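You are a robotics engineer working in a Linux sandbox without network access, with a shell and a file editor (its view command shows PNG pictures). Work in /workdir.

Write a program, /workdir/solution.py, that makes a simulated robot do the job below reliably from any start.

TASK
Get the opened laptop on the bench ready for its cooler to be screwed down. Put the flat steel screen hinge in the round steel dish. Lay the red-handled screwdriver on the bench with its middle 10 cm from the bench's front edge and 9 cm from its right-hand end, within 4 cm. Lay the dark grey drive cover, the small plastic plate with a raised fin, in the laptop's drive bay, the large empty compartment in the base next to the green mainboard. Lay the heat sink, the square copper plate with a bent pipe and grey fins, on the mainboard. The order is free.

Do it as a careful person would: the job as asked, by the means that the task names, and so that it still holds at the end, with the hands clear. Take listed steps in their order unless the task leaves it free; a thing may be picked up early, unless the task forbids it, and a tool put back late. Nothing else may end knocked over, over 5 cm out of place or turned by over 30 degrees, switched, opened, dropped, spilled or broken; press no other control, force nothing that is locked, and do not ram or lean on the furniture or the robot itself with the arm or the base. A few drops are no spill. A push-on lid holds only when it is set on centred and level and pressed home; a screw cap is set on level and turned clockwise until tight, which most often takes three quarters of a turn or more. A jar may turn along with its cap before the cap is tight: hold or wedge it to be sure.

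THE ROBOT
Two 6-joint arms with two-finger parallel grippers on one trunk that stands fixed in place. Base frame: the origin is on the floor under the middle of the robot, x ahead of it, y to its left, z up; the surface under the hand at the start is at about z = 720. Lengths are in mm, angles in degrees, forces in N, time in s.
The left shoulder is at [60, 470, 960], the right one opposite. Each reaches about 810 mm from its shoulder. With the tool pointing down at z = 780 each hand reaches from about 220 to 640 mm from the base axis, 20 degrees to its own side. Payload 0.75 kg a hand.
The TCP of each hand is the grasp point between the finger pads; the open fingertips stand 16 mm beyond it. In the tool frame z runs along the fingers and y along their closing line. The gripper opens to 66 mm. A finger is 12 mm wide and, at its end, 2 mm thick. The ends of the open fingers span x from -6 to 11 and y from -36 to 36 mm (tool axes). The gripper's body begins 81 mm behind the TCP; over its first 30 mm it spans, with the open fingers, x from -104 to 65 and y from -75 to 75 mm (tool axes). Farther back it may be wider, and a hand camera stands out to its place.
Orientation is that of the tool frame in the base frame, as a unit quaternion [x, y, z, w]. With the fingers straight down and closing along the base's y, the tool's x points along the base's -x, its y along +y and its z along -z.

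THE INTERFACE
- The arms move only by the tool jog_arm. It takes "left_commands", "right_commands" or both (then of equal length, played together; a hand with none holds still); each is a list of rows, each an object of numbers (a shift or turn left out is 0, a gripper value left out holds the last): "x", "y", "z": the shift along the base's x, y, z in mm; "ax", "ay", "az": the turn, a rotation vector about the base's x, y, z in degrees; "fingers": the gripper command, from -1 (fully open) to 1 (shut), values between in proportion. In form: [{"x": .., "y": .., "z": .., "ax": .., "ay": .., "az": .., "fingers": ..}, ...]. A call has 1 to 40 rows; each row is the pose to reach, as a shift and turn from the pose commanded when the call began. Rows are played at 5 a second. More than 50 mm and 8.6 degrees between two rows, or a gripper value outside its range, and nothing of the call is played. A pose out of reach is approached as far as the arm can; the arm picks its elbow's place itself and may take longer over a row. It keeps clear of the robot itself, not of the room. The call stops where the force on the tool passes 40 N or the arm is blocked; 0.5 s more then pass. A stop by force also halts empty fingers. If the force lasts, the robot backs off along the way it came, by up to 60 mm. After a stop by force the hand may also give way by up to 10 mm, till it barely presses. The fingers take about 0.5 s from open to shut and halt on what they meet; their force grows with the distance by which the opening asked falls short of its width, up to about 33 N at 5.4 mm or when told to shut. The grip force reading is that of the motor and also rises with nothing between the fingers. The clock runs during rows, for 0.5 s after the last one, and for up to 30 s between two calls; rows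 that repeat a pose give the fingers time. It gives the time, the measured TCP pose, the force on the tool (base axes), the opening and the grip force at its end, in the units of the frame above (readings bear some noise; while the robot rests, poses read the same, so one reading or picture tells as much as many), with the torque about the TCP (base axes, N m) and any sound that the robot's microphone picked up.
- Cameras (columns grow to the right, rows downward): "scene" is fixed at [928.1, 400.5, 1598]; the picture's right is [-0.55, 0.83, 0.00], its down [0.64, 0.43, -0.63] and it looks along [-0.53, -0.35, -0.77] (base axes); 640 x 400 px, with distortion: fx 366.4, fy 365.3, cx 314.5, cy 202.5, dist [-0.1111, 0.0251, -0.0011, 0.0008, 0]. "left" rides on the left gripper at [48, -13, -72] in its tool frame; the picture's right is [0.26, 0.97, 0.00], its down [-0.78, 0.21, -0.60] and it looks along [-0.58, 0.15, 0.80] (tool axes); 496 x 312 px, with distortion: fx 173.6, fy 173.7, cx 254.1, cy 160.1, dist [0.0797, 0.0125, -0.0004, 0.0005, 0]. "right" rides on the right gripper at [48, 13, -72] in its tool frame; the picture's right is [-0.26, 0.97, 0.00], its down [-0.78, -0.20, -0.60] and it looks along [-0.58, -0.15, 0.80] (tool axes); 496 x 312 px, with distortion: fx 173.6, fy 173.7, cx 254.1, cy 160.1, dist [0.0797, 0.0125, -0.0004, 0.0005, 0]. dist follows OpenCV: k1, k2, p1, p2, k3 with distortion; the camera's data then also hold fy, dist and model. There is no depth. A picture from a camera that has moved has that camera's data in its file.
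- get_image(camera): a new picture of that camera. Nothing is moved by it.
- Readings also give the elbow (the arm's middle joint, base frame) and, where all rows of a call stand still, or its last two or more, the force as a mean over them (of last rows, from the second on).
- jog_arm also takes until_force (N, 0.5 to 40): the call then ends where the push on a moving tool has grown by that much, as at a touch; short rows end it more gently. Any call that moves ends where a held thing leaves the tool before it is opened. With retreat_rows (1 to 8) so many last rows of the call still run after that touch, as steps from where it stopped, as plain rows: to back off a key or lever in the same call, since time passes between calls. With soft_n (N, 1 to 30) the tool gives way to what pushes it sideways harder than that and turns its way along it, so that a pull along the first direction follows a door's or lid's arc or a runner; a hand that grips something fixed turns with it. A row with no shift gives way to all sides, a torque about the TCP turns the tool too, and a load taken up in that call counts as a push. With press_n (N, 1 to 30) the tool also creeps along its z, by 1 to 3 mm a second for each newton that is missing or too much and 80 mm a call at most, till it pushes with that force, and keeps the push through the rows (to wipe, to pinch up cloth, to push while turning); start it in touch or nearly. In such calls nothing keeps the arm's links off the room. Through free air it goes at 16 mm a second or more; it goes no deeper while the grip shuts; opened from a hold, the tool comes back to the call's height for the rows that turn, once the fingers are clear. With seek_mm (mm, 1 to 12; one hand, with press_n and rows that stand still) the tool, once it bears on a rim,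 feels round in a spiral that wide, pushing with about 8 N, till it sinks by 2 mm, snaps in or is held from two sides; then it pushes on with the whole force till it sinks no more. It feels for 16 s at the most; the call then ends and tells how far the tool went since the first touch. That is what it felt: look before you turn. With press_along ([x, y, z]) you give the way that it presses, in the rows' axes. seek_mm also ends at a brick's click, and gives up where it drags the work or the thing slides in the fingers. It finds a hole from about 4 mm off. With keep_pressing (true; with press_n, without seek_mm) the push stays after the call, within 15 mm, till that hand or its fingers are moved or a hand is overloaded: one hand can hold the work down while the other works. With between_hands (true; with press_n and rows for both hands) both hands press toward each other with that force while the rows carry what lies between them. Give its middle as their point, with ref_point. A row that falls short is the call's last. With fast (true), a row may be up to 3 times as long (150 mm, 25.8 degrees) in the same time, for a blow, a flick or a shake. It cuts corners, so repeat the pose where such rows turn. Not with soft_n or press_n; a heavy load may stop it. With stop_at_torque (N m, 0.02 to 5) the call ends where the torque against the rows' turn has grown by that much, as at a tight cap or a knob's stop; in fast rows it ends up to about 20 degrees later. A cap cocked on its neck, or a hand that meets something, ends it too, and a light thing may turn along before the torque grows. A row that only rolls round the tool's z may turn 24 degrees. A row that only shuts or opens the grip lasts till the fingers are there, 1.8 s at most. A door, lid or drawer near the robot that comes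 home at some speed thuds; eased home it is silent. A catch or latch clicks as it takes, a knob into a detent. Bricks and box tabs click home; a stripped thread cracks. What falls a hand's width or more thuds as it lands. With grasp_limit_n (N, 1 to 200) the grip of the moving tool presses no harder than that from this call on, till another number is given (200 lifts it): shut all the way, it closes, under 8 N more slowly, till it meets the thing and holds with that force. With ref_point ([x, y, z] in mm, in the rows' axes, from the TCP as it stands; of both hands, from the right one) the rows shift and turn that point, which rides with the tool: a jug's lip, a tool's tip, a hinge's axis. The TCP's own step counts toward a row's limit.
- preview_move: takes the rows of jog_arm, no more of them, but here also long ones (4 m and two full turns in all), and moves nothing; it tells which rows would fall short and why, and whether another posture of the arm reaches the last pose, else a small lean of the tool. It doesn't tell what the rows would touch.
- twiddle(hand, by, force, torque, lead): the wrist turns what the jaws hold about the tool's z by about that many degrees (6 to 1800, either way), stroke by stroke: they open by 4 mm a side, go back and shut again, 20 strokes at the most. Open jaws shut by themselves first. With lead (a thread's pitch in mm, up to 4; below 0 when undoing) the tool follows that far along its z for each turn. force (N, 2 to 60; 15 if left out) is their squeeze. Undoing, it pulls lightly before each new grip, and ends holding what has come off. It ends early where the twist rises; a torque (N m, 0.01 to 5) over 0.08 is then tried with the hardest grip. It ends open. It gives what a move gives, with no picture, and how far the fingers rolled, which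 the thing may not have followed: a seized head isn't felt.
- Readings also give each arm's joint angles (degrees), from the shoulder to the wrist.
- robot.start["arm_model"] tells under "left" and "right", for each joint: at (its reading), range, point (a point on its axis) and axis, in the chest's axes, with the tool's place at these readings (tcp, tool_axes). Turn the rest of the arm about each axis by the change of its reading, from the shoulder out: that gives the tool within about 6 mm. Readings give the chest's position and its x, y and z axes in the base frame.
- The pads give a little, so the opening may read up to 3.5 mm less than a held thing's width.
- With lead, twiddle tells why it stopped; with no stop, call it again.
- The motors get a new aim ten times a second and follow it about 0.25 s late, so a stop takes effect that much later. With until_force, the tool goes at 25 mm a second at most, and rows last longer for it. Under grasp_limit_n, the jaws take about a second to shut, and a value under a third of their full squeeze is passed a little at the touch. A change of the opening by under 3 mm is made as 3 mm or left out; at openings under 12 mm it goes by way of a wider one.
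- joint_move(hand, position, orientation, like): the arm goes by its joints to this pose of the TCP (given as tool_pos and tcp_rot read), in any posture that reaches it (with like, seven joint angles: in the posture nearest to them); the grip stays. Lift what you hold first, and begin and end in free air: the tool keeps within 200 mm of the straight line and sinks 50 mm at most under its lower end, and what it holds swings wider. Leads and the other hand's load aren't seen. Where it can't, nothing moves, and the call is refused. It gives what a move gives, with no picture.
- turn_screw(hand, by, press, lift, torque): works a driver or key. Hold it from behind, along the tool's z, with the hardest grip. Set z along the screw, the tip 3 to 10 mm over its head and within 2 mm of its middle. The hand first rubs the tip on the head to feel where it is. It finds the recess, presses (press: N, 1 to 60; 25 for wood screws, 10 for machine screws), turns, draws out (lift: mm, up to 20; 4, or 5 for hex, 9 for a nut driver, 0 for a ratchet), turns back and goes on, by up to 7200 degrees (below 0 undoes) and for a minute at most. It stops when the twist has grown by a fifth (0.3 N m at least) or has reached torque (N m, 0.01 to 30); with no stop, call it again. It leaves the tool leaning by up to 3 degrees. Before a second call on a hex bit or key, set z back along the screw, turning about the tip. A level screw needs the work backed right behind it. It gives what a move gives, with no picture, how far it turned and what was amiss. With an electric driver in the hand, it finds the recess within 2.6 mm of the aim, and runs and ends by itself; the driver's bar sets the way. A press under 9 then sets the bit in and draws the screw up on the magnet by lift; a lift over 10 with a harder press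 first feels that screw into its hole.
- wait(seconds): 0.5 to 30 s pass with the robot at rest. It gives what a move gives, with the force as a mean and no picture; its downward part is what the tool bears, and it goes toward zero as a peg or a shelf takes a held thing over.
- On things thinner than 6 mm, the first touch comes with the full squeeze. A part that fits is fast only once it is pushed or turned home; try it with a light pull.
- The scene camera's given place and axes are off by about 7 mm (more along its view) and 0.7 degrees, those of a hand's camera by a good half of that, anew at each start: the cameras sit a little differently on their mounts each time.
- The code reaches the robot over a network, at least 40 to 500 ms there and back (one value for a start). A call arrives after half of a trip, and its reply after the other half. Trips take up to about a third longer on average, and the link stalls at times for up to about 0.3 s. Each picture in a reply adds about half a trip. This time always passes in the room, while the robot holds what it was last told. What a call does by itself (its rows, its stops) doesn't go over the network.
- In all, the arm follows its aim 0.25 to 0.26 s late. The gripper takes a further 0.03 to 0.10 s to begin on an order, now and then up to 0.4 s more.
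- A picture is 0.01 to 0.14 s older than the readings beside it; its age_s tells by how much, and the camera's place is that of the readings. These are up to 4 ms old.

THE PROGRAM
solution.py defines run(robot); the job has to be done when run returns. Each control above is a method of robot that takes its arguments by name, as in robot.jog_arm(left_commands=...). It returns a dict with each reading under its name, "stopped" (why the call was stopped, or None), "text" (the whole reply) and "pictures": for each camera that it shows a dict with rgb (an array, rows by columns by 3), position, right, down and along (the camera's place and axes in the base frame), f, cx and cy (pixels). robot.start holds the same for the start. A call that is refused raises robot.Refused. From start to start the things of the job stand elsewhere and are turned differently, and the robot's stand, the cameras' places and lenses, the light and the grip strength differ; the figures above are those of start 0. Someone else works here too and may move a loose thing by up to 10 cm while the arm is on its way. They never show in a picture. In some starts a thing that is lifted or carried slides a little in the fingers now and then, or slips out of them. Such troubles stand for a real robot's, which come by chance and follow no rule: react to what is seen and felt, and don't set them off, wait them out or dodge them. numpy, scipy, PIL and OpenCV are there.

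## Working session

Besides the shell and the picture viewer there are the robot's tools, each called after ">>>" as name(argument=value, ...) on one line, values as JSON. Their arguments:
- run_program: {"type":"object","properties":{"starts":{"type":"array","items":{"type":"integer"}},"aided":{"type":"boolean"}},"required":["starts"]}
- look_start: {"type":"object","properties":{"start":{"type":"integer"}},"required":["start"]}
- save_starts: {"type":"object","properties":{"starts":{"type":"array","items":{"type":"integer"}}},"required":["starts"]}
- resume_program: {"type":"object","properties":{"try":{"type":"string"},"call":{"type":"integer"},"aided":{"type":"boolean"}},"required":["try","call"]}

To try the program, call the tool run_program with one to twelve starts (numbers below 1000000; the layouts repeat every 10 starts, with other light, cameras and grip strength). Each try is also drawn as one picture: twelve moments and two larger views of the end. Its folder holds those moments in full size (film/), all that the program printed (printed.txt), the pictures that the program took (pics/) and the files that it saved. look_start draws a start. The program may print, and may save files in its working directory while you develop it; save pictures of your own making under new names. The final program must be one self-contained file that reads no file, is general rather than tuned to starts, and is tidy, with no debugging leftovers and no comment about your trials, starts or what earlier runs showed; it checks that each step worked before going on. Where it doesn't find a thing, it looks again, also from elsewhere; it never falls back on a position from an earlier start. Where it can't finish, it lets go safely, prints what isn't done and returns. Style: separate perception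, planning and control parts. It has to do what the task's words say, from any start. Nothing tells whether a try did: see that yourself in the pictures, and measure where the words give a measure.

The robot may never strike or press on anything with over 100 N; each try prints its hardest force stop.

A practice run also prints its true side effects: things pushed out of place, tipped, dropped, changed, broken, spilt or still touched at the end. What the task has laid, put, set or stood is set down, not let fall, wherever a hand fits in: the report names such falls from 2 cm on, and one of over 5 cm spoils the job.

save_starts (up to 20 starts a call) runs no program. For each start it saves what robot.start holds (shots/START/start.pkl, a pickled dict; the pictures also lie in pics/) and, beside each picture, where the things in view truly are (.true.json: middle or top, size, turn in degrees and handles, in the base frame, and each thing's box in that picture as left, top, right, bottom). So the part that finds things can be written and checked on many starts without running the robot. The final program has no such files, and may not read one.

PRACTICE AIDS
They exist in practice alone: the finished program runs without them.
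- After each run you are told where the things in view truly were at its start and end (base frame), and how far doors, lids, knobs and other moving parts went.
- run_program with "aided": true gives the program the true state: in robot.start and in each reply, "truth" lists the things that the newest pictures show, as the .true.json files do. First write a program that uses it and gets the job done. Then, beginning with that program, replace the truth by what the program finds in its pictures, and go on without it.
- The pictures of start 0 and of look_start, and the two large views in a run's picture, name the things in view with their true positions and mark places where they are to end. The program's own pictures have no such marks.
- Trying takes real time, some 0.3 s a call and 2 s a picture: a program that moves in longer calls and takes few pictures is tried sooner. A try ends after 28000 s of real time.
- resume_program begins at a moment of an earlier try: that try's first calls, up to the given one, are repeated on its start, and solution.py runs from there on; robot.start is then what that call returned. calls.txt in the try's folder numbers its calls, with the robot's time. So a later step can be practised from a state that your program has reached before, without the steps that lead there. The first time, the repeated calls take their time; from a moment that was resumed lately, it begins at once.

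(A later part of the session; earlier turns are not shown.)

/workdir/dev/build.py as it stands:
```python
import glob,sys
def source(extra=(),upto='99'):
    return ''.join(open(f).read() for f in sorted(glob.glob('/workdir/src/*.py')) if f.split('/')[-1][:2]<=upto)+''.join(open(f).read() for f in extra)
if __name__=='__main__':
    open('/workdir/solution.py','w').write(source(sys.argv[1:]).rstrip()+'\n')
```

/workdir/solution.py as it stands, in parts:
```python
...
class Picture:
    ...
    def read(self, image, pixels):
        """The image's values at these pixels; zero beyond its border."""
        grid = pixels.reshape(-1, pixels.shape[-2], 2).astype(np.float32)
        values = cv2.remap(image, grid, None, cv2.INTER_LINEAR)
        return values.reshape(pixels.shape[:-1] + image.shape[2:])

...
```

```bash
cd /workdir/src; cat 60_arm* 70_job*; cat ../dev/dbg.py ../dev/x3.py ../dev/lib.py ../dev/ve.py
```

```text
# ======================================================================================
# Control
# ======================================================================================

class Link:
    """The robot's calls, with its newest readings."""

    def __init__(self, robot):
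        self.robot, self.start, self.readings = robot, robot.start, robot.start

    def call(self, name, **arguments):
        reply = getattr(self.robot, name)(**arguments)
        if "left_tool_pos" in reply:
            self.readings = reply
        return reply

    def tool(self, hand):
        frame = pose(self.readings[hand + "_tool_pos"])
        frame[:3, :3] = Rotation.from_quat(self.readings[hand + "_tcp_rot"]).as_matrix()
        return frame

    def joints(self, hand):
        return np.array(self.readings[hand + "_joint angles"])[Chain.MOVING]

    def opening(self, hand):
        return self.readings[hand + "_gripper_width"]


class Arm:
    """Moves one hand to true poses; each joint's command leads by its sag and its friction's play."""

    PLAY = np.array([0.15, 0.45, 0.45, 0.15, 0.24, 0.2])
    PLAY_PER_LEVER = np.array([0, 0.0011, 0, 0, 0, 0])
    SAG_PER_LEVER = 0.0024
    STILL = np.array([0.04, 0.05, 0.06, 0.12, 0.12, 0.3])
    LEAST_REVERSAL = np.array([0, 0.5, 1.5, 0, 0, 0])

    def __init__(self, link, hand, calibration):
        self.link, self.hand, self.calibration = link, hand, calibration
        self.chain = calibration.chains[hand]
        self.lead = np.zeros(6)

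    @property
    def readings(self):
        return self.link.joints(self.hand)

    @property
    def joints(self):
        return self.readings + self.calibration.offsets(self.hand)

    @property
    def tool(self):
        return self.chain.forward(self.joints)

    @property
    def opening(self):
        return self.link.opening(self.hand)

    def sag_and_play(self, joints):
        tools, points, axes = self.chain.links(joints)
        hand = tools[0, :3, 3] - 100 * tools[0, :3, 2]
        levers = (np.cross(hand - points[0], (0, 0, -1)) * axes[0]).sum(1)
        return self.SAG_PER_LEVER * levers, self.PLAY + self.PLAY_PER_LEVER * np.abs(levers)

    def follow(self, path, opening=None):
        """Plays a path of joint angles."""
        offsets = self.calibration.offsets(self.hand)
        for part in np.array_split(path - offsets, (len(path) - 1) // 24 + 1):
            last, lead = self.readings, self.lead
            commands = [last + lead - self.sag_and_play(last)[0]]
            for joints in part:
                sag, play = self.sag_and_play(joints)
                moving = np.abs(joints - last) > self.STILL
                lead = np.where(moving, play * np.sign(joints - last), np.clip(lead, -play, play))
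                last = np.where(moving, joints, last)
                commands.append(last + lead - sag)
            reply = self.link.call("jog_arm", **{self.hand + "_commands": self.rows(commands, opening)})
            self.lead = np.clip(last + lead - self.readings, -play, play)
            if reply["stopped"]:
                self.lead = np.zeros(6)
                raise Trouble(f"the {self.hand} hand was stopped: {reply['stopped']}")

    def rows(self, commands, opening):
        tools = self.chain.forward(commands)
        sizes = np.maximum(norm(np.diff(tools[:, :3, 3], axis=0)) / 48,
                           norm(turn_of(tools[1:] @ inverse(tools[:-1]))) / 8.3)
        finer = np.vstack([np.linspace(a, b, int(size) + 2)[1:]
                           for a, b, size in zip(commands, commands[1:], sizes)])
        targets = self.chain.forward(finer)
        changes = np.hstack([targets[:, :3, 3] - tools[0, :3, 3], turn_of(targets @ inverse(tools[0]))])
        rows = [dict(zip(("x", "y", "z", "ax", "ay", "az"), change)) for change in changes.tolist()]
        if opening is not None:
            for row in rows:
                row["fingers"] = self.finger_command(opening)
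        return rows

    @staticmethod
    def finger_command(opening):
        return float(np.clip(1 - 2 * opening / FULL_OPENING, -1, 1))

    def move(self, target, step=15.0, **options):
        """Goes along a straight line to a pose that is near.

        Shoulder and elbow jump when they turn back, so the wrist does such small steps for them.
        """
        start = self.joints
        end = self.chain.solve(target, start)[0][0]
        free = ((end - start) * self.lead >= 0) | (np.abs(end - start) >= self.LEAST_REVERSAL)
        if free.all():
            path = self.chain.line(start, end, step)
        else:
            ends, misses = self.chain.solve(target, start, free, lever=30)
            end = ends[0] if misses[0] < 1.2 else end
            path = np.linspace(start, end, len(self.chain.line(start, end, step)) + 1)[1:]
        self.follow(path, **options)

    def miss(self, target):
        """Where the fingertips are, from where they would be at this pose."""
        return transform(self.tool, FINGERTIP) - transform(target, FINGERTIP)

    def lower(self, target):
        """Goes down to a pose, pushing on against the joints' friction till it is there or bears."""
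        for _ in range(3):
            before = self.miss(target)
            self.move(target, 8)
            after = self.miss(target)
            if after[2] < 1 or before[2] - after[2] < 0.4:
                break

    def set_fingers(self, opening, seconds=0.4, **options):
        rows = [{"fingers": self.finger_command(opening)}] * int(round(5 * seconds))
        self.link.call("jog_arm", **{self.hand + "_commands": rows}, **options)
        return self.opening


# ======================================================================================
# The job
# ======================================================================================

class Job:
    """Looks, moves one thing, and looks again, until each thing is seen at its place."""

    ATTEMPTS = 6
    # Views of the mainboard: the point in the laptop's frame, the distance, the yaw and the lean.
    BOARD_VIEWS = (((-30, -60), 250, 0, 0), ((-20, -50), 200, -50, 0), ((-30, -80), 180, 50, 20),
                   ((-10, -20), 220, 20, -10), ((-50, -90), 160, -20, 10), ((0, -40), 190, -85, 10),
                   ((-40, -70), 200, 85, 10), ((-10, -60), 170, 0, 35), ((-30, -60), 230, -35, 20))
    CORNER_VIEWS = (((-150, -450), 260, -50), ((-130, -470), 230, 50), ((-170, -400), 280, 0),
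                    ((-40, -520), 330, 20), ((-170, -380), 260, -90), ((0, -420), 250, 90))
    SWEEP = ((-50, -80), (-20, 90), (-70, -290), (110, -290), (-70, -430), (110, -430),
             (-70, 290), (110, 290), (-70, 440), (110, 440), (-220, -100), (-220, 100))

    def __init__(self, robot):
        self.link = Link(robot)
        start = robot.start
        chains = {hand: Chain(start["arm_model"][hand], start["chest position"]) for hand in HANDS}
        self.eyes = Eyes(self.link, chains)
        self.room = self.eyes.room
        self.arms = {hand: Arm(self.link, hand, self.eyes.calibration) for hand in HANDS}
        self.planners = {hand: Planner(hand, chains[hand], self.room, self.eyes.field_of_view(hand))
                         for hand in HANDS}
        self.parked = set()

    # ---- getting about

    def park(self, hand):
        if hand not in self.parked:
            chain = self.arms[hand].chain
            rest = tool_down(chain.points[0] * (0, 0.9, 0) + (350, 0, 1000))
            self.drive(hand, chain.posture(rest)[0][0])
            self.parked.add(hand)

    def drive(self, hand, joints, load=None, without=()):
        arm = self.arms[hand]
        if load is None:
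            arm.follow(self.planners[hand].route(arm.joints, joints, FULL_OPENING), FULL_OPENING)
        else:
            arm.follow(self.planners[hand].route(arm.joints, joints, arm.opening, without, load))

    def go(self, hand, joints, **options):
        """Takes a hand to a posture, with the other one out of its way."""
        self.park(HANDS[hand == HANDS[0]])
        self.parked.discard(hand)
        self.drive(hand, joints, **options)

    def go_to(self, hand, tool, **options):
        self.go(hand, self.arms[hand].chain.posture(tool)[0][0], **options)

    def look(self, hand, points, distance, **options):
        points = np.atleast_2d(points)
        self.go(hand, self.planners[hand].view(self.arms[hand].joints, points, distance, **options))
        return self.eyes.hand_picture(hand)

    def hand_for(self, point):
        """The hand on that side; over the laptop, the one that is already at work."""
        at_work = [hand for hand in HANDS if hand not in self.parked]
        side = transform(inverse(self.room.laptop), point)[1]
        if len(at_work) == 1 and abs(side) < 170:
            return at_work[0]
        return "left" if side > 0 else "right"

    # ---- getting to know the room

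    def survey(self):
        if not self.eyes.find_laptop(self.link.start["pictures"]["scene"]):
            raise Trouble("the laptop is not found")
        views = {hand: self.calibrate(hand) for hand in HANDS}
        pictures = []
        for point, distance, yaw in self.CORNER_VIEWS:
            pictures.append(self.look("right", transform(self.room.laptop, (*point, 0)), distance, yaw=yaw))
            if len(pictures) >= 3 and self.eyes.find_bench(pictures, views["right"]):
                break
        self.park("right")
        scene = self.eyes.scene_picture()
        for thing in (DISH, SINK, COVER, SCREWDRIVER):
            for place in self.eyes.guesses(thing, scene)[:1]:
                self.room.places[thing] = place

    def calibrate(self, hand):
        """Shows a hand's camera the mainboard from many sides, at last from over its own side."""
        self.park(hand)
        pictures, good = [self.eyes.hand_picture(hand)], 0
        for point, distance, yaw, lean in self.BOARD_VIEWS:
            middle = transform(self.room.laptop, (*point, BOARD_Z))
            pictures.append(self.look(hand, middle, distance, yaw=yaw, lean=lean))
            good += self.eyes.calibrate(pictures)
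            self.planners[hand].field_of_view = self.eyes.field_of_view(hand)
            if good == 6:
                break
        if good < 3:
            raise Trouble(f"the {hand} hand's camera does not make out the mainboard")
        aside = transform(self.room.laptop, (-70, 200 if hand == "left" else -310, 0))
        pictures.append(self.look(hand, aside, 290, yaw=0, lean=0))
        self.eyes.calibrate(pictures)
        return pictures

    def look_for(self, thing, place, distance=220):
        hand = self.hand_for(place[:3, 3])
        picture = self.look(hand, transform(place, thing.corners), distance)
        if self.room.ground(place[:3, 3])[0] == "base":
            self.eyes.follow_laptop(picture)
        return self.eyes.find(thing, picture, place[:3, 3])

    def leads(self, thing):
        """Places at which to look for a thing and how far to look from, the likeliest first."""
        last = self.room.places.pop(thing, self.room.laptop @ pose((*self.SWEEP[0], BOARD_Z)))
        yield last, 220
        yield last, 320
        for hand in HANDS:
            self.park(hand)
        for place in self.eyes.guesses(thing, self.eyes.scene_picture())[:2]:
            yield place, 220
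        sweep = [self.room.laptop @ pose((*point, 0)) for point in self.SWEEP]
        for place in sorted(sweep, key=lambda place: apart(place, last)):
            yield place, 280

    def locate(self, thing):
        for lead, distance in self.leads(thing):
            place = self.look_for(thing, lead, distance)
            if place is not None:
                return place
        raise Trouble(f"the {thing.name} is not found")

    # ---- moving a thing

    def plan(self, task, place):
        goals = task.goals()
        plans = [planner.grasp(task.thing, place, goals, self.arms[hand].joints)
                 for hand, planner in self.planners.items()] if goals else []
        plans = [plan for plan in plans if plan.cost < Planner.BARRED]
        if not plans:
            raise Trouble(f"no hand can move the {task.thing.name}")
        return min(plans, key=lambda plan: plan.cost + 5 * (plan.hand in self.parked))

    def approach(self, task, place):
        """Brings a hand over the thing, and follows it if it has been moved meanwhile."""
        for _ in range(3):
            plan = self.plan(task, place)
            self.go_to(plan.hand, raised(place @ plan.hold, HOVER))
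            seen = self.eyes.find(task.thing, self.eyes.hand_picture(plan.hand), place[:3, 3])
            if seen is not None and apart(seen, place) < 10 and abs(yaw_of(inverse(place) @ seen)) < 10:
                return plan, seen
            place = self.locate(task.thing)
        raise Trouble(f"the {task.thing.name} does not stay where it was seen")

    def take(self, thing, plan, place):
        arm, tool = self.arms[plan.hand], place @ plan.hold
        arm.move(raised(tool, 15), opening=plan.grip.width + 2 * FINGER_GAP)
        arm.lower(tool)
        self.note("take", miss=arm.miss(tool))
        if abs(arm.set_fingers(0, 0.8) - plan.grip.width + 1) > 5:
            raise Trouble(f"the fingers missed the {thing.name}")
        return inverse(place) @ arm.tool

    def carry(self, task, plan, place, hold):
        arm, thing = self.arms[plan.hand], task.thing
        grasp = arm.opening
        arm.move(raised(place @ hold, HOVER))
        self.note("lifted", picture=self.eyes.hand_picture(plan.hand), expected=arm.tool @ inverse(hold))
        load = transform(inverse(hold), thing.block.corners)
        self.go_to(plan.hand, raised(plan.goal @ hold, HOVER), load=load, without=(thing,))
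        self.note("over goal", picture=self.eyes.hand_picture(plan.hand), expected=arm.tool @ inverse(hold))
        if abs(arm.opening - grasp) > 3:
            raise Trouble(f"the {thing.name} has slipped")
        arm.move(raised(plan.goal @ hold, 15))
        arm.lower(raised(plan.goal @ hold, -1.5))
        self.note("laid", miss=arm.miss(plan.goal @ hold))

    def drag(self, plan, place, hold):
        arm = self.arms[plan.hand]
        arm.move(plan.goal @ hold, 8)
        self.note("dragged", miss=arm.miss(plan.goal @ hold))

    def let_go(self, hand):
        arm = self.arms[hand]
        arm.set_fingers(min(arm.opening + 14, FULL_OPENING), 0.8)
        arm.move(raised(arm.tool, HOVER))

    def move_thing(self, task, place):
        plan, place = self.approach(task, place)
        try:
            hold = self.take(task.thing, plan, place)
            if task.is_dragged:
                self.drag(plan, place, hold)
            else:
                self.carry(task, plan, place, hold)
            self.room.places[task.thing] = plan.goal
        finally:
            self.let_go(plan.hand)

    def do(self, task):
        """Works at a task till its thing is seen at its place; tells whether it is."""
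        for attempt in range(self.ATTEMPTS + 1):
            try:
                for thing in task.needs:
                    if attempt == 0:
                        self.locate(thing)
                place = self.locate(task.thing)
                if task.is_done(place):
                    return True
                if attempt < self.ATTEMPTS:
                    self.move_thing(task, place)
            except Trouble as trouble:
                print(f"{task.thing.name}: {trouble}")
        return False

    def note(self, *arguments, **options):
        pass

    def run(self):
        self.survey()
        tasks = [kind(self.room) for kind in
                 (DishAside, HingeIntoDish, ScrewdriverToCorner, SinkOntoBoard, CoverIntoBay)]
        undone = [task.wording for task in tasks if not self.do(task)]
        for hand in HANDS:
            self.park(hand)
        print("Not done: " + "; ".join(undone) if undone else "All four things are at their places.")


def run(robot):
    Job(robot).run()


# ---- dev only
import pickle, time, traceback
np.set_printoptions(suppress=True, precision=1, linewidth=200)
LOG=[]; EV=[]; TRUTH={}
TN={'hinge':'steel screen hinge','drive cover':'grey drive cover','heat sink':'copper heat sink','screwdriver':'red screwdriver','dish':'screw dish'}
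class Proxy:
    def __init__(s,r): s._r=r; s.start=r.start; LOG.append(dict(r.start))
    def __getattr__(s,name):
        f=getattr(s._r,name)
        if not callable(f) or isinstance(f,type): return f
        def g(**kw):
            rep=f(**kw); d=dict(rep); d['call']=(name,kw); LOG.append(d)
            for t in d.get('truth') or []: TRUTH[t['name']]=(len(LOG)-1,t)
            return rep
        return g
def tr(thing):
    i,t=TRUTH.get(TN[thing.name],(None,None))
    if t is None: return ''
    return f" T{'' if i==len(LOG)-1 else '(old)'} {np.array(t['centre'])} y{t['yaw']+(90 if thing is HINGE else 0):.0f} t{t['tilt']} z{t['foot_top_z'][0]}"
def say(*a): print(f'[{len(LOG)-1}]',*a)
def fp(p): return 'None' if p is None else f'{p[:3,3]} y{yaw_of(p):.0f} t{tilt_of(p):.0f}'
def ev(kind,**k):
    if 'picture' in k:
        p=k.pop('picture'); k.update(frame=p.frame,hand=p.hand,joints=p.joints,pic=p.index,clear=np.packbits(p.clear>0.5))
    EV.append(dict(kind=kind,call=len(LOG)-1,**k))
def wrap_method(cls,name,after):
    f=getattr(cls,name)
    def g(self,*a,**k):
        r=f(self,*a,**k); after(self,r,*a,**k); return r
    setattr(cls,name,g)
def _hp(self,r,*a): r.index=len(LOG)-1
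wrap_method(Eyes,'hand_picture',_hp); wrap_method(Eyes,'scene_picture',_hp)
def _cand(self,r,thing,picture,centre,reach,*a,**k):
    ev('cand',thing=thing.name,picture=picture,centre=centre,reach=reach,found=[(s.place,s.quality,s.share) for s in r],laptop=self.room.laptop,places={t.name:p for t,p in self.room.places.items()})
    if picture.hand: say('find',thing.name,(fp(r[0].place)+f' q{r[0].quality:.2f} s{r[0].share:.2f}') if r else 'NONE',tr(thing))
wrap_method(Eyes,'candidates',_cand)
def _fb(self,r,pictures,others):
    for p in pictures: ev('bench',picture=p,laptop=self.room.laptop)
    T={t['name']:t for t in LOG[0].get('truth') or []}
    c=self.calibration
    say('bench',len(pictures),r and fp(self.room.bench),'laptop',fp(self.room.laptop),'T',T and T['opened laptop']['centre'],[(c.mount(h)-c.given_mounts[h])[:3,3] for h in HANDS],[c.errors[h][6:9] for h in HANDS])
wrap_method(Eyes,'find_bench',_fb)
def _cal(self,r,pictures):
    if not r: say('no board',pictures[-1].hand,len(pictures))
wrap_method(Eyes,'calibrate',_cal)
def _plan(self,r,task,place):
    z=r.hold[:3,2]; say('plan',task.thing.name,r.hand,f'w{r.grip.width}',f'cost {r.cost:.1f} lean {np.degrees(np.arcsin(-r.hold[2,0])):.0f} roll {np.degrees(np.arcsin(r.hold[2,1])):.0f} goal',fp(inverse(self.room.laptop)@r.goal))
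    self.thing=task.thing; self.hand=r.hand
wrap_method(Job,'plan',_plan)
def note(self,what,**k):
    s=f'open {self.arms[self.hand].opening}'
    if 'miss' in k: s+=f" miss {k['miss']} f {self.link.readings[self.hand+'_contact_force']}"
    if 'expected' in k: s+=f" exp {fp(k['expected'])}"+tr(self.thing)
    say(what,s); ev(what,thing=self.thing.name,opening=self.arms[self.hand].opening,laptop=self.room.laptop,**k)
Job.note=note
_follow=Arm.follow
def follow(self,path,*a,**k):
    q0=self.joints; l0=self.lead
    try: _follow(self,path,*a,**k)
    finally: ev('follow',hand=self.hand,q0=q0,lead=l0,path=path,q1=self.joints,force=self.link.readings[self.hand+'_contact_force'])
Arm.follow=follow
_run=run
def run(robot):
    t0=time.process_time()
    try: _run(Proxy(robot))
    except Exception: traceback.print_exc(); print(traceback.format_exc())
    finally:
        print('calls',len(LOG),'pics',sum('pictures' in d and bool(d['pictures']) for d in LOG),'cpu',round(time.process_time()-t0))
        pickle.dump((LOG,EV),open('log.pkl','wb'))
def _do(self,task):
    try:
        for thing in task.needs: self.locate(thing)
        place=self.locate(task.thing)
        if task.is_done(place): return True
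        self.move_thing(task,place)
        if task.thing is HINGE:
            for yaw,d,lean in ((0,200,-10),(70,170,10),(-60,250,-10)):
                self.note('indish',picture=self.look('right',self.room.places[DISH][:3,3],d,yaw=yaw,lean=lean),expected=self.room.places[HINGE])
            return True
        return task.is_done(self.look_for(task.thing,self.room.places[task.thing]))
    except Trouble as t: print('trouble',t)
Job.do=_do
import os
os.environ.setdefault('OMP_NUM_THREADS','1'); os.environ.setdefault('OPENBLAS_NUM_THREADS','1')
import pickle,time,json,glob,sys
from build import source
open('/workdir/dev/_sol.py','w').write(source())
from _sol import *
from mont import mont
cv2.setNumThreads(1)
np.set_printoptions(suppress=True,linewidth=200,precision=2)
def load(run): return pickle.load(open(f'/workdir/runs/{run}/log.pkl','rb'))
def u8(a): return np.ascontiguousarray(np.clip(a,0,255).astype(np.uint8)[:,:,::-1])
THINGS={t.name:t for t in (HINGE,COVER,SINK,SCREWDRIVER,DISH)}
TN={'hinge':'steel screen hinge','drive cover':'grey drive cover','heat sink':'copper heat sink','screwdriver':'red screwdriver','dish':'screw dish'}
def evpic(LOG,e):
    d=LOG[e['pic']]['pictures']; p=Picture(list(d.values())[0],e['hand'],e['joints']); p.frame=e['frame']
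    p.clear=np.unpackbits(e['clear'])[:p.clear.size].reshape(p.clear.shape).astype(np.float32); p.index=e['pic']; return p
def truth_at(LOG,i,name):
    for t in LOG[i].get('truth') or []:
        if t['name']==TN.get(name,name): return t
def overlay(p,items,label='',k=1):
    im=cv2.resize(u8(p.rgb),None,fx=k,fy=k,interpolation=cv2.INTER_CUBIC)
    for (th,place),col in zip(items,[(0,255,255),(255,0,255),(255,255,0),(0,0,255)]*3):
        o=Outline(th,transform(inverse(place),p.frame[:3,3]),4)
        for u in p.project(transform(place,o.points)):
            if np.abs(u).max()<3000: cv2.circle(im,tuple(((u+0.5)*k-0.5).round().astype(int).tolist()),1 if k>1 else 0,col,-1)
    cv2.putText(im,f'{p.index} {label}',(3,im.shape[0]-6),0,0.55,(0,255,255),2); return im
# view events: ve.py run idx,idx cols scale
from lib import *
LOG,EV=load(sys.argv[1]); idx=[int(a) for a in sys.argv[2].split(',')]; k=float(sys.argv[4]) if len(sys.argv)>4 else 1
ims=[]
for i in idx:
    es=[e for e in EV if e.get('pic')==i]
    if not es:
        im=u8(list(LOG[i]['pictures'].values())[0]['rgb']); ims.append(cv2.resize(im,None,fx=k,fy=k)); continue
    items=[]
    for e in es:
        if e.get('found'): items.append((THINGS[e['thing']],e['found'][0][0]))
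        if 'expected' in e: items.append((THINGS[e['thing']],e['expected']))
    ims.append(overlay(evpic(LOG,es[0]),items,es[0]['kind'],k))
mont(ims,int(sys.argv[3]),1,'m.png')
```

```bash
cd /workdir/dev; python3 build.py dbg.py x3.py; python3 -c "import ast;ast.parse(open('/workdir/solution.py').read())"; cat build.py mont.py
```

```text
import glob,sys
def source(extra=(),upto='99'):
    return ''.join(open(f).read() for f in sorted(glob.glob('/workdir/src/*.py')) if f.split('/')[-1][:2]<=upto)+''.join(open(f).read() for f in extra)
if __name__=='__main__':
    open('/workdir/solution.py','w').write(source(sys.argv[1:]).rstrip()+'\n')
import sys,pickle,cv2,numpy as np
def mont(ims,cols=3,scale=1.0,out='dev/m.png'):
    h=max(i.shape[0] for i in ims);w=max(i.shape[1] for i in ims)
    ims=[cv2.copyMakeBorder(i,0,h-i.shape[0],0,w-i.shape[1],cv2.BORDER_CONSTANT) for i in ims]
    while len(ims)%cols: ims.append(np.zeros_like(ims[0]))
    m=np.vstack([np.hstack(ims[i:i+cols]) for i in range(0,len(ims),cols)])
    if scale!=1: m=cv2.resize(m,None,fx=scale,fy=scale,interpolation=cv2.INTER_CUBIC if scale>1 else cv2.INTER_AREA)
    cv2.imwrite(out,m)
if __name__=='__main__':
    L=pickle.load(open(sys.argv[1]+'/log.pkl','rb'))
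    idx=[int(a) for a in sys.argv[2].split(',')]
    ims=[]
    for i in idx:
        for c,p in L[i][1]['pictures'].items():
            im=np.ascontiguousarray(p['rgb'][:,:,::-1]); cv2.putText(im,f'{i} {L[i][0]}',(3,im.shape[0]-5),0,0.5,(0,255,255),1); ims.append(im)
    mont(ims,int(sys.argv[3]),float(sys.argv[4]))
```

>>> run_program(starts=[4,0], aided=true)

```text
start 4: the program ran to its end; ended at 226 s after 110 calls; force stops 1, the hardest at 40 N; side effects: none; picture: runs/010_start4/film.png
truly, at the start (base frame, mm): steel screen hinge middle [365.0, -55.0, 739.0], turned -90.0 degrees; screw dish middle [381.0, -199.0, 741.0], turned -94.0 degrees; red screwdriver middle [577.0, -259.0, 729.0], turned 95.0 degrees; repair bench top [638.0, 383.0, 720.0], turned -90.0 degrees; grey drive cover middle [559.0, 309.0, 733.0], turned -88.0 degrees; laptop drive bay top [433.0, 168.0, 723.0], turned -90.0 degrees; copper heat sink middle [383.0, 446.0, 725.0], turned 2.0 degrees; green mainboard middle [424.0, 18.0, 734.0], turned -90.0 degrees; opened laptop middle [451.0, 70.0, 731.0], turned -90.0 degrees; laptop screen lid middle [641.0, 69.0, 835.0], turned to 124.0 degrees (shut 0.0, open 124.0); silver fan rotor middle [532.0, 13.0, 743.0], turned to 0.0 degrees (shut 0.0, open 360.0); silver blower fan middle [538.0, 13.0, 742.0], turned -76.0 degrees
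truly, at the end (base frame, mm): steel screen hinge middle [368.0, -55.0, 739.0], turned -90.0 degrees; screw dish middle [381.0, -199.0, 741.0], turned -94.0 degrees; red screwdriver middle [376.0, -351.0, 728.0], turned 179.0 degrees; repair bench top [638.0, 383.0, 720.0], turned -90.0 degrees; grey drive cover middle [426.0, 162.0, 735.0], turned -89.0 degrees; laptop drive bay top [433.0, 168.0, 723.0], turned -90.0 degrees; copper heat sink middle [430.0, 3.0, 742.0], turned 47.0 degrees; green mainboard middle [426.0, 19.0, 734.0], turned -90.0 degrees; white ribbon cable middle [632.0, -381.0, 721.0], its own corners [[598.0, -367.0, 720.0], [659.0, -405.0, 720.0], [666.0, -395.0, 720.0], [605.0, -357.0, 720.0]], 100% lying open
truly, parts that move: laptop screen lid turns from 0 (shut) to 124 (open) degrees: 124 at the start, 124 to 124.3 on the way, 124.3 at the end; silver fan rotor turns from 0 (shut) to 360 (open) degrees: 0 at the start, 0 to 0 on the way, 0 at the end; mainboard start button slides from 0 (shut) to 1 (open) mm: -0 at the start, -0 to -0 on the way, -0 at the end; grey fan rotor turns from 0 (shut) to 360 (open) degrees: 0 at the start, 0 to 0 on the way, 0 at the end
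0 q0.59 s1.00  T [365. -55. 739.] y0 t0 z736.0
[47] plan hinge right w18.3 cost 1.0 lean 0 roll 0 goal [ -70.5 -269.5   14.5] y-30 t0
[49] find hinge [369.1 -51.3 735.5] y0 t0 q0.77 s1.00  T [365. -55. 739.] y0 t0 z736.0
[52] take open 36.6 miss [-0.1  1.9  2.7] f [-7.2, -5.5, 16.1]
trouble the fingers missed the hinge
[57] find screwdriver [ 580.4 -256.2  720. ] y95 t0 q0.74 s1.00  T [ 577. -259.  729.] y95 t1 z719.0
[57] plan screwdriver right w18 cost 4.2 lean -8 roll 0 goal [ -75.  -418.2    0. ] y-180 t0
[59] find screwdriver [ 580.3 -255.9  720. ] y95 t0 q0.71 s1.00  T [ 577. -259.  729.] y95 t1 z719.0
[62] take open 35.5 miss [-0.8  2.2  0.7] f [1.4, 1.9, 7.2]
[65] lifted open 15.1 exp [ 579.4 -259.   763.9] y95 t1 T [ 575. -261.  757.] y94 t12 z732.0
[67] over goal open 15.1 exp [ 380.6 -346.9  776.6] y180 t0 T [ 374. -350.  768.] y179 t14 z742.0
trouble the right hand was stopped: stopped in row 2 (right hand): the force on the tool passed its limit at 40 N (the readings are from after the stop); the commanded pose is now the measured one
[75] find heat sink [385.3 448.5 720. ] y3 t0 q0.60 s1.00  T [383. 446. 725.] y2 t0 z719.0
[75] plan heat sink left w28 cost 5.4 lean 8 roll 0 goal [-22.6 -65.5  15.5] y48 t0
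[77] find heat sink [384.8 448.3 720. ] y3 t0 q0.61 s0.64  T [383. 446. 725.] y2 t0 z719.0
[79] take open 43.0 miss [-5.3  0.7 -0.1] f [-10.3, 1.8, 34.1]
[82] lifted open 27.4 exp [379.7 447.9 761.3] y3 t1 T [379. 446. 766.] y2 t1 z759.0
[84] over goal open 27.4 exp [428.4   6.4 785.9] y49 t0 T [423.   3. 791.] y47 t0 z784.0
[88] laid open 27.4 miss [ 2.4 -2.1  0.9] f [-4.0, 4.8, 6.1]
[92] find heat sink [435.9   6.4 735.5] y48 t0 q0.71 s1.00  T [430.   3. 742.] y47 t1 z735.0
[94] find drive cover [561.  313.1 720. ] y-88 t0 q0.75 s1.00  T [559. 309. 733.] y-88 t0 z720.0
[94] plan drive cover left w8.5 cost 1.8 lean 0 roll 0 goal [-12.  94.   3.] y-90 t0
[96] find drive cover [560.2 313.3 720. ] y-88 t0 q0.73 s1.00  T [559. 309. 733.] y-88 t0 z720.0
[98] take open 27.0 miss [-2.5 -0.7 -2.1] f [-17.4, 6.0, 5.0]
[101] lifted open 3.7 exp [559.4 314.5 767.1] y-88 t1 T [557. 309. 784.] y-89 t7 z767.0
[103] over goal open 3.7 exp [447.1 170.4 776.3] y-90 t0 T [444. 166. 794.] y-91 t9 z775.0
[105] laid open 3.7 miss [-2.4  0.7 -1. ] f [-3.8, 3.0, 7.7]
[109] find drive cover [429.1 165.8 723. ] y-89 t0 q0.64 s0.99  T [426. 162. 735.] y-89 t0 z722.0
Not done: the hinge is not in the dish; the screwdriver is not at its place
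calls 111 pics 39 cpu 48

start 0: the program ran to its end; ended at 269 s after 137 calls; force stops 0; side effects: none; picture: runs/010_start0/film.png
truly, at the start (base frame, mm): steel screen hinge middle [365.0, -55.0, 739.0], turned -90.0 degrees; screw dish middle [385.0, -327.0, 741.0], turned 144.0 degrees; red screwdriver middle [584.0, -197.0, 729.0], turned -157.0 degrees; repair bench top [638.0, 383.0, 720.0], turned -90.0 degrees; grey drive cover middle [571.0, 440.0, 733.0], turned -121.0 degrees; laptop drive bay top [433.0, 168.0, 723.0], turned -90.0 degrees; copper heat sink middle [409.0, 367.0, 725.0], turned -66.0 degrees; green mainboard middle [424.0, 18.0, 734.0], turned -90.0 degrees; silver fan rotor middle [532.0, 13.0, 743.0], turned to 0.0 degrees (shut 0.0, open 360.0); silver blower fan middle [538.0, 13.0, 742.0], turned -76.0 degrees; opened laptop middle [451.0, 70.0, 731.0], turned -90.0 degrees; laptop screen lid middle [641.0, 69.0, 835.0], turned to 124.0 degrees (shut 0.0, open 124.0)
truly, at the end (base frame, mm): steel screen hinge middle [399.0, -29.0, 739.0], turned 95.0 degrees; screw dish middle [410.0, -297.0, 741.0], turned 150.0 degrees; red screwdriver middle [363.0, -382.0, 728.0], turned -44.0 degrees; repair bench top [638.0, 383.0, 720.0], turned -90.0 degrees; grey drive cover middle [434.0, 174.0, 735.0], turned -83.0 degrees; laptop drive bay top [444.0, 169.0, 723.0], turned -89.0 degrees; copper heat sink middle [432.0, 1.0, 744.0], turned 47.0 degrees; green mainboard middle [437.0, 25.0, 734.0], turned -82.0 degrees; white ribbon cable middle [632.0, -381.0, 721.0], its own corners [[598.0, -367.0, 720.0], [659.0, -405.0, 720.0], [666.0, -395.0, 720.0], [605.0, -357.0, 720.0]], 100% lying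 open
truly, parts that move: silver fan rotor turns from 0 (shut) to 360 (open) degrees: 0 at the start, 0 to 16.9 on the way, 16.9 at the end; laptop screen lid turns from 0 (shut) to 124 (open) degrees: 124 at the start, 123.9 to 124.2 on the way, 124.2 at the end; mainboard start button slides from 0 (shut) to 1 (open) mm: -0 at the start, -0 to -0 on the way, -0 at the end; grey fan rotor turns from 0 (shut) to 360 (open) degrees: 0 at the start, 0 to 0 on the way, 0 at the end
7 t0 q0.68 s1.00  T [ 584. -197.  729.] y-157 t1 z719.0
[71] plan screwdriver right w18 cost 44.6 lean -15 roll 15 goal [ -85.5 -446.5    0. ] y-45 t0
[74] find screwdriver [ 583.3 -194.2  720. ] y-156 t0 q0.63 s0.88  T [ 584. -197.  729.] y-157 t1 z719.0
[77] take open 35.1 miss [0.3 0.4 5.9] f [-13.5, -6.5, 24.5]
[80] lifted open 16.8 exp [ 579.5 -199.9  753.3] y-157 t1 T [ 578. -197.  761.] y-157 t4 z748.0
[83] over goal open 14.8 exp [ 364.7 -374.6  770.4] y-45 t0 T [ 361. -381.  778.] y-45 t15 z764.0
[87] laid open 15.2 miss [ 1.6 -1.1 -0.5] f [-8.2, -6.8, 20.4]
[91] find screwdriver [ 363.4 -379.7  720. ] y-44 t0 q0.63 s1.00  T [ 363. -382.  728.] y-44 t30 z715.0
[94] find heat sink [409.2 368.7 720. ] y-64 t0 q0.66 s1.00  T [409. 367. 725.] y-66 t0 z719.0
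[94] plan heat sink left w28 cost 7.0 lean 8 roll 0 goal [-22.6 -65.5  15.5] y48 t0
[97] find heat sink [429.1 458.7 720. ] y-60 t0 q0.87 s0.29  T [429. 458. 725.] y-60 t0 z719.0
[99] find heat sink [428.7 461.4 720. ] y-59 t0 q0.65 s0.93  T [429. 458. 725.] y-60 t0 z719.0
[99] plan heat sink left w28 cost 5.6 lean 8 roll 0 goal [-22.6 -65.5  15.5] y48 t0
[101] find heat sink [428.8 460.6 720. ] y-57 t0 q0.58 s0.72  T [429. 458. 725.] y-60 t0 z719.0
[103] take open 46.0 miss [ 2.1  0.7 -0.3] f [-13.1, 1.0, 6.6]
[106] lifted open 27.3 exp [428.1 459.7 766.4] y-57 t1 T [429. 456. 771.] y-59 t1 z764.0
[109] over goal open 27.3 exp [430.8   5.5 789.2] y48 t1 T [431.   1. 791.] y46 t1 z784.0
[113] laid open 27.7 miss [ 1.4 -3.5  2.9] f [15.2, -17.6, 12.8]
[117] find heat sink [433.6   1.4 735.5] y47 t0 q0.67 s1.00  T [432.   1. 744.] y47 t3 z734.0
[119] find drive cover [570.9 443.9 720. ] y-121 t0 q0.82 s1.00  T [571. 440. 733.] y-121 t0 z720.0
[119] plan drive cover left w8.5 cost 5.6 lean 16 roll 0 goal [-12.  94.   3.] y-90 t0
[121] find drive cover [568.8 441.4 720. ] y-120 t0 q0.66 s0.78  T [571. 440. 733.] y-121 t0 z720.0
[123] take open 26.5 miss [-1.3  1.2 -2.7] f [-0.4, 1.6, 4.9]
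[126] lifted open 5.1 exp [567.3 442.3 765.1] y-120 t0 T [569. 441. 779.] y-120 t2 z765.0
[128] over goal open 5.1 exp [428.7 173.  774.7] y-83 t0 T [428. 174. 786.] y-82 t3 z772.0
[132] laid open 5.1 miss [ 0.4 -1.1  1.1] f [-13.4, 10.5, 16.1]
[136] find drive cover [534.1 192.9 735.5] y-89 t0 q0.63 s0.77  T [434. 174. 735.] y-83 t0 z722.0
Not done: the dish is in the screwdriver's way; the hinge is not in the dish; the screwdriver is not at its place; the drive cover is not in the drive bay
calls 138 pics 46 cpu 54
```

```bash
cd /workdir/runs; head -30 010_start4/printed.txt; echo; head -50 010_start0/printed.txt
```

```text
[17] no board left 8
[39] bench 3 [ 280.2 -434.8  720. ] y0 t0 laptop [455.6  73.3 720. ] y0 t0 T [451.0, 70.0, 731.0] [array([-1.3, -3. , -4.3]), array([ 4.4, -0.4, -6.3])] [array([ 0.3,  0. , -1.1]), array([0.4, 0.1, 0. ])]
[43] find dish [ 384.5 -195.4  720. ] y0 t0 q0.50 s0.77  T [ 381. -199.  741.] y-94 t0 z720.0
[45] find dish [ 384.8 -196.   720. ] y0 t0 q0.52 s0.85  T [ 381. -199.  741.] y-94 t0 z720.0
[47] find hinge [368.7 -51.4 735.5] y0 t0 q0.59 s1.00  T [365. -55. 739.] y0 t0 z736.0
[47] plan hinge right w18.3 cost 1.0 lean 0 roll 0 goal [ -70.5 -269.5   14.5] y-30 t0
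[49] find hinge [369.1 -51.3 735.5] y0 t0 q0.77 s1.00  T [365. -55. 739.] y0 t0 z736.0
[52] take open 36.6 miss [-0.1  1.9  2.7] f [-7.2, -5.5, 16.1]
trouble the fingers missed the hinge
[57] find screwdriver [ 580.4 -256.2  720. ] y95 t0 q0.74 s1.00  T [ 577. -259.  729.] y95 t1 z719.0
[57] plan screwdriver right w18 cost 4.2 lean -8 roll 0 goal [ -75.  -418.2    0. ] y-180 t0
[59] find screwdriver [ 580.3 -255.9  720. ] y95 t0 q0.71 s1.00  T [ 577. -259.  729.] y95 t1 z719.0
[62] take open 35.5 miss [-0.8  2.2  0.7] f [1.4, 1.9, 7.2]
[65] lifted open 15.1 exp [ 579.4 -259.   763.9] y95 t1 T [ 575. -261.  757.] y94 t12 z732.0
[67] over goal open 15.1 exp [ 380.6 -346.9  776.6] y180 t0 T [ 374. -350.  768.] y179 t14 z742.0
trouble the right hand was stopped: stopped in row 2 (right hand): the force on the tool passed its limit at 40 N (the readings are from after the stop); the commanded pose is now the measured one
[75] find heat sink [385.3 448.5 720. ] y3 t0 q0.60 s1.00  T [383. 446. 725.] y2 t0 z719.0
[75] plan heat sink left w28 cost 5.4 lean 8 roll 0 goal [-22.6 -65.5  15.5] y48 t0
[77] find heat sink [384.8 448.3 720. ] y3 t0 q0.61 s0.64  T [383. 446. 725.] y2 t0 z719.0
[79] take open 43.0 miss [-5.3  0.7 -0.1] f [-10.3, 1.8, 34.1]
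[82] lifted open 27.4 exp [379.7 447.9 761.3] y3 t1 T [379. 446. 766.] y2 t1 z759.0
[84] over goal open 27.4 exp [428.4   6.4 785.9] y49 t0 T [423.   3. 791.] y47 t0 z784.0
[88] laid open 27.4 miss [ 2.4 -2.1  0.9] f [-4.0, 4.8, 6.1]
[92] find heat sink [435.9   6.4 735.5] y48 t0 q0.71 s1.00  T [430.   3. 742.] y47 t1 z735.0
[94] find drive cover [561.  313.1 720. ] y-88 t0 q0.75 s1.00  T [559. 309. 733.] y-88 t0 z720.0
[94] plan drive cover left w8.5 cost 1.8 lean 0 roll 0 goal [-12.  94.   3.] y-90 t0
[96] find drive cover [560.2 313.3 720. ] y-88 t0 q0.73 s1.00  T [559. 309. 733.] y-88 t0 z720.0
[98] take open 27.0 miss [-2.5 -0.7 -2.1] f [-17.4, 6.0, 5.0]
[101] lifted open 3.7 exp [559.4 314.5 767.1] y-88 t1 T [557. 309. 784.] y-89 t7 z767.0
[103] over goal open 3.7 exp [447.1 170.4 776.3] y-90 t0 T [444. 166. 794.] y-91 t9 z775.0

[39] bench 3 [ 276.5 -437.5  720. ] y0 t0 laptop [450.3  72.6 720. ] y0 t0 T [451.0, 70.0, 731.0] [array([ 3.2, -4.2, -2.5]), array([-0.2, -2.7,  1.6])] [array([ 0.2, -0.4, -0.6]), array([ 0. ,  0.5, -0.1])]
[43] find dish [ 385.9 -324.8  720. ] y0 t0 q0.48 s0.78  T [ 385. -327.  741.] y144 t0 z720.0
[43] plan dish right w5 cost 1.9 lean 0 roll 0 goal [ -49.1 -360.4    0. ] y-0 t0
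[45] find dish NONE  T [ 385. -327.  741.] y144 t0 z720.0
[47] find dish [ 386.4 -325.4  720. ] y0 t0 q0.50 s0.85  T [ 385. -327.  741.] y144 t0 z720.0
[47] plan dish right w5 cost 1.8 lean 0 roll 0 goal [ -49.1 -360.4    0. ] y-0 t0
[49] find dish [ 386.7 -324.2  720. ] y0 t0 q0.48 s0.79  T [ 385. -327.  741.] y144 t0 z720.0
[51] take open 23.0 miss [0.9 1.2 0.8] f [-2.6, 0.2, 6.2]
[53] dragged open 5.1 miss [ 1.6 -7.3  1.1] f [-16.0, -12.7, 8.2]
[57] find dish [ 410.5 -295.3  720. ] y0 t0 q0.48 s0.92  T [ 410. -297.  741.] y150 t0 z720.0
[59] find dish [ 410.8 -295.4  720. ] y0 t0 q0.49 s0.85  T [ 410. -297.  741.] y150 t0 z720.0
[61] find hinge [364.4 -51.5 735.5] y0 t0 q0.51 s1.00  T [365. -55. 739.] y0 t0 z736.0
[61] plan hinge right w18.3 cost 1.1 lean 0 roll 0 goal [ -40.3 -368.6   14.5] y-30 t0
[63] find hinge [363.7 -52.6 735.5] y1 t0 q0.74 s1.00  T [365. -55. 739.] y0 t0 z736.0
[66] take open 36.3 miss [-0.2  0.8  2.1] f [-4.3, -6.2, 13.2]
trouble the fingers missed the hinge
[71] find screwdriver [ 583.8 -193.7  720. ] y-157 t0 q0.68 s1.00  T [ 584. -197.  729.] y-157 t1 z719.0
[71] plan screwdriver right w18 cost 44.6 lean -15 roll 15 goal [ -85.5 -446.5    0. ] y-45 t0
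[74] find screwdriver [ 583.3 -194.2  720. ] y-156 t0 q0.63 s0.88  T [ 584. -197.  729.] y-157 t1 z719.0
[77] take open 35.1 miss [0.3 0.4 5.9] f [-13.5, -6.5, 24.5]
[80] lifted open 16.8 exp [ 579.5 -199.9  753.3] y-157 t1 T [ 578. -197.  761.] y-157 t4 z748.0
[83] over goal open 14.8 exp [ 364.7 -374.6  770.4] y-45 t0 T [ 361. -381.  778.] y-45 t15 z764.0
[87] laid open 15.2 miss [ 1.6 -1.1 -0.5] f [-8.2, -6.8, 20.4]
[91] find screwdriver [ 363.4 -379.7  720. ] y-44 t0 q0.63 s1.00  T [ 363. -382.  728.] y-44 t30 z715.0
[94] find heat sink [409.2 368.7 720. ] y-64 t0 q0.66 s1.00  T [409. 367. 725.] y-66 t0 z719.0
[94] plan heat sink left w28 cost 7.0 lean 8 roll 0 goal [-22.6 -65.5  15.5] y48 t0
[97] find heat sink [429.1 458.7 720. ] y-60 t0 q0.87 s0.29  T [429. 458. 725.] y-60 t0 z719.0
[99] find heat sink [428.7 461.4 720. ] y-59 t0 q0.65 s0.93  T [429. 458. 725.] y-60 t0 z719.0
[99] plan heat sink left w28 cost 5.6 lean 8 roll 0 goal [-22.6 -65.5  15.5] y48 t0
[101] find heat sink [428.8 460.6 720. ] y-57 t0 q0.58 s0.72  T [429. 458. 725.] y-60 t0 z719.0
[103] take open 46.0 miss [ 2.1  0.7 -0.3] f [-13.1, 1.0, 6.6]
[106] lifted open 27.3 exp [428.1 459.7 766.4] y-57 t1 T [429. 456. 771.] y-59 t1 z764.0
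[109] over goal open 27.3 exp [430.8   5.5 789.2] y48 t1 T [431.   1. 791.] y46 t1 z784.0
[113] laid open 27.7 miss [ 1.4 -3.5  2.9] f [15.2, -17.6, 12.8]
[117] find heat sink [433.6   1.4 735.5] y47 t0 q0.67 s1.00  T [432.   1. 744.] y47 t3 z734.0
[119] find drive cover [570.9 443.9 720. ] y-121 t0 q0.82 s1.00  T [571. 440. 733.] y-121 t0 z720.0
[119] plan drive cover left w8.5 cost 5.6 lean 16 roll 0 goal [-12.  94.   3.] y-90 t0
[121] find drive cover [568.8 441.4 720. ] y-120 t0 q0.66 s0.78  T [571. 440. 733.] y-121 t0 z720.0
[123] take open 26.5 miss [-1.3  1.2 -2.7] f [-0.4, 1.6, 4.9]
[126] lifted open 5.1 exp [567.3 442.3 765.1] y-120 t0 T [569. 441. 779.] y-120 t2 z765.0
[128] over goal open 5.1 exp [428.7 173.  774.7] y-83 t0 T [428. 174. 786.] y-82 t3 z772.0
[132] laid open 5.1 miss [ 0.4 -1.1  1.1] f [-13.4, 10.5, 16.1]
[136] find drive cover [534.1 192.9 735.5] y-89 t0 q0.63 s0.77  T [434. 174. 735.] y-83 t0 z722.0
Not done: the dish is in the screwdriver's way; the hinge is not in the dish; the screwdriver is not at its place; the drive cover is not in the drive bay
calls 138 pics 46 cpu 54
```

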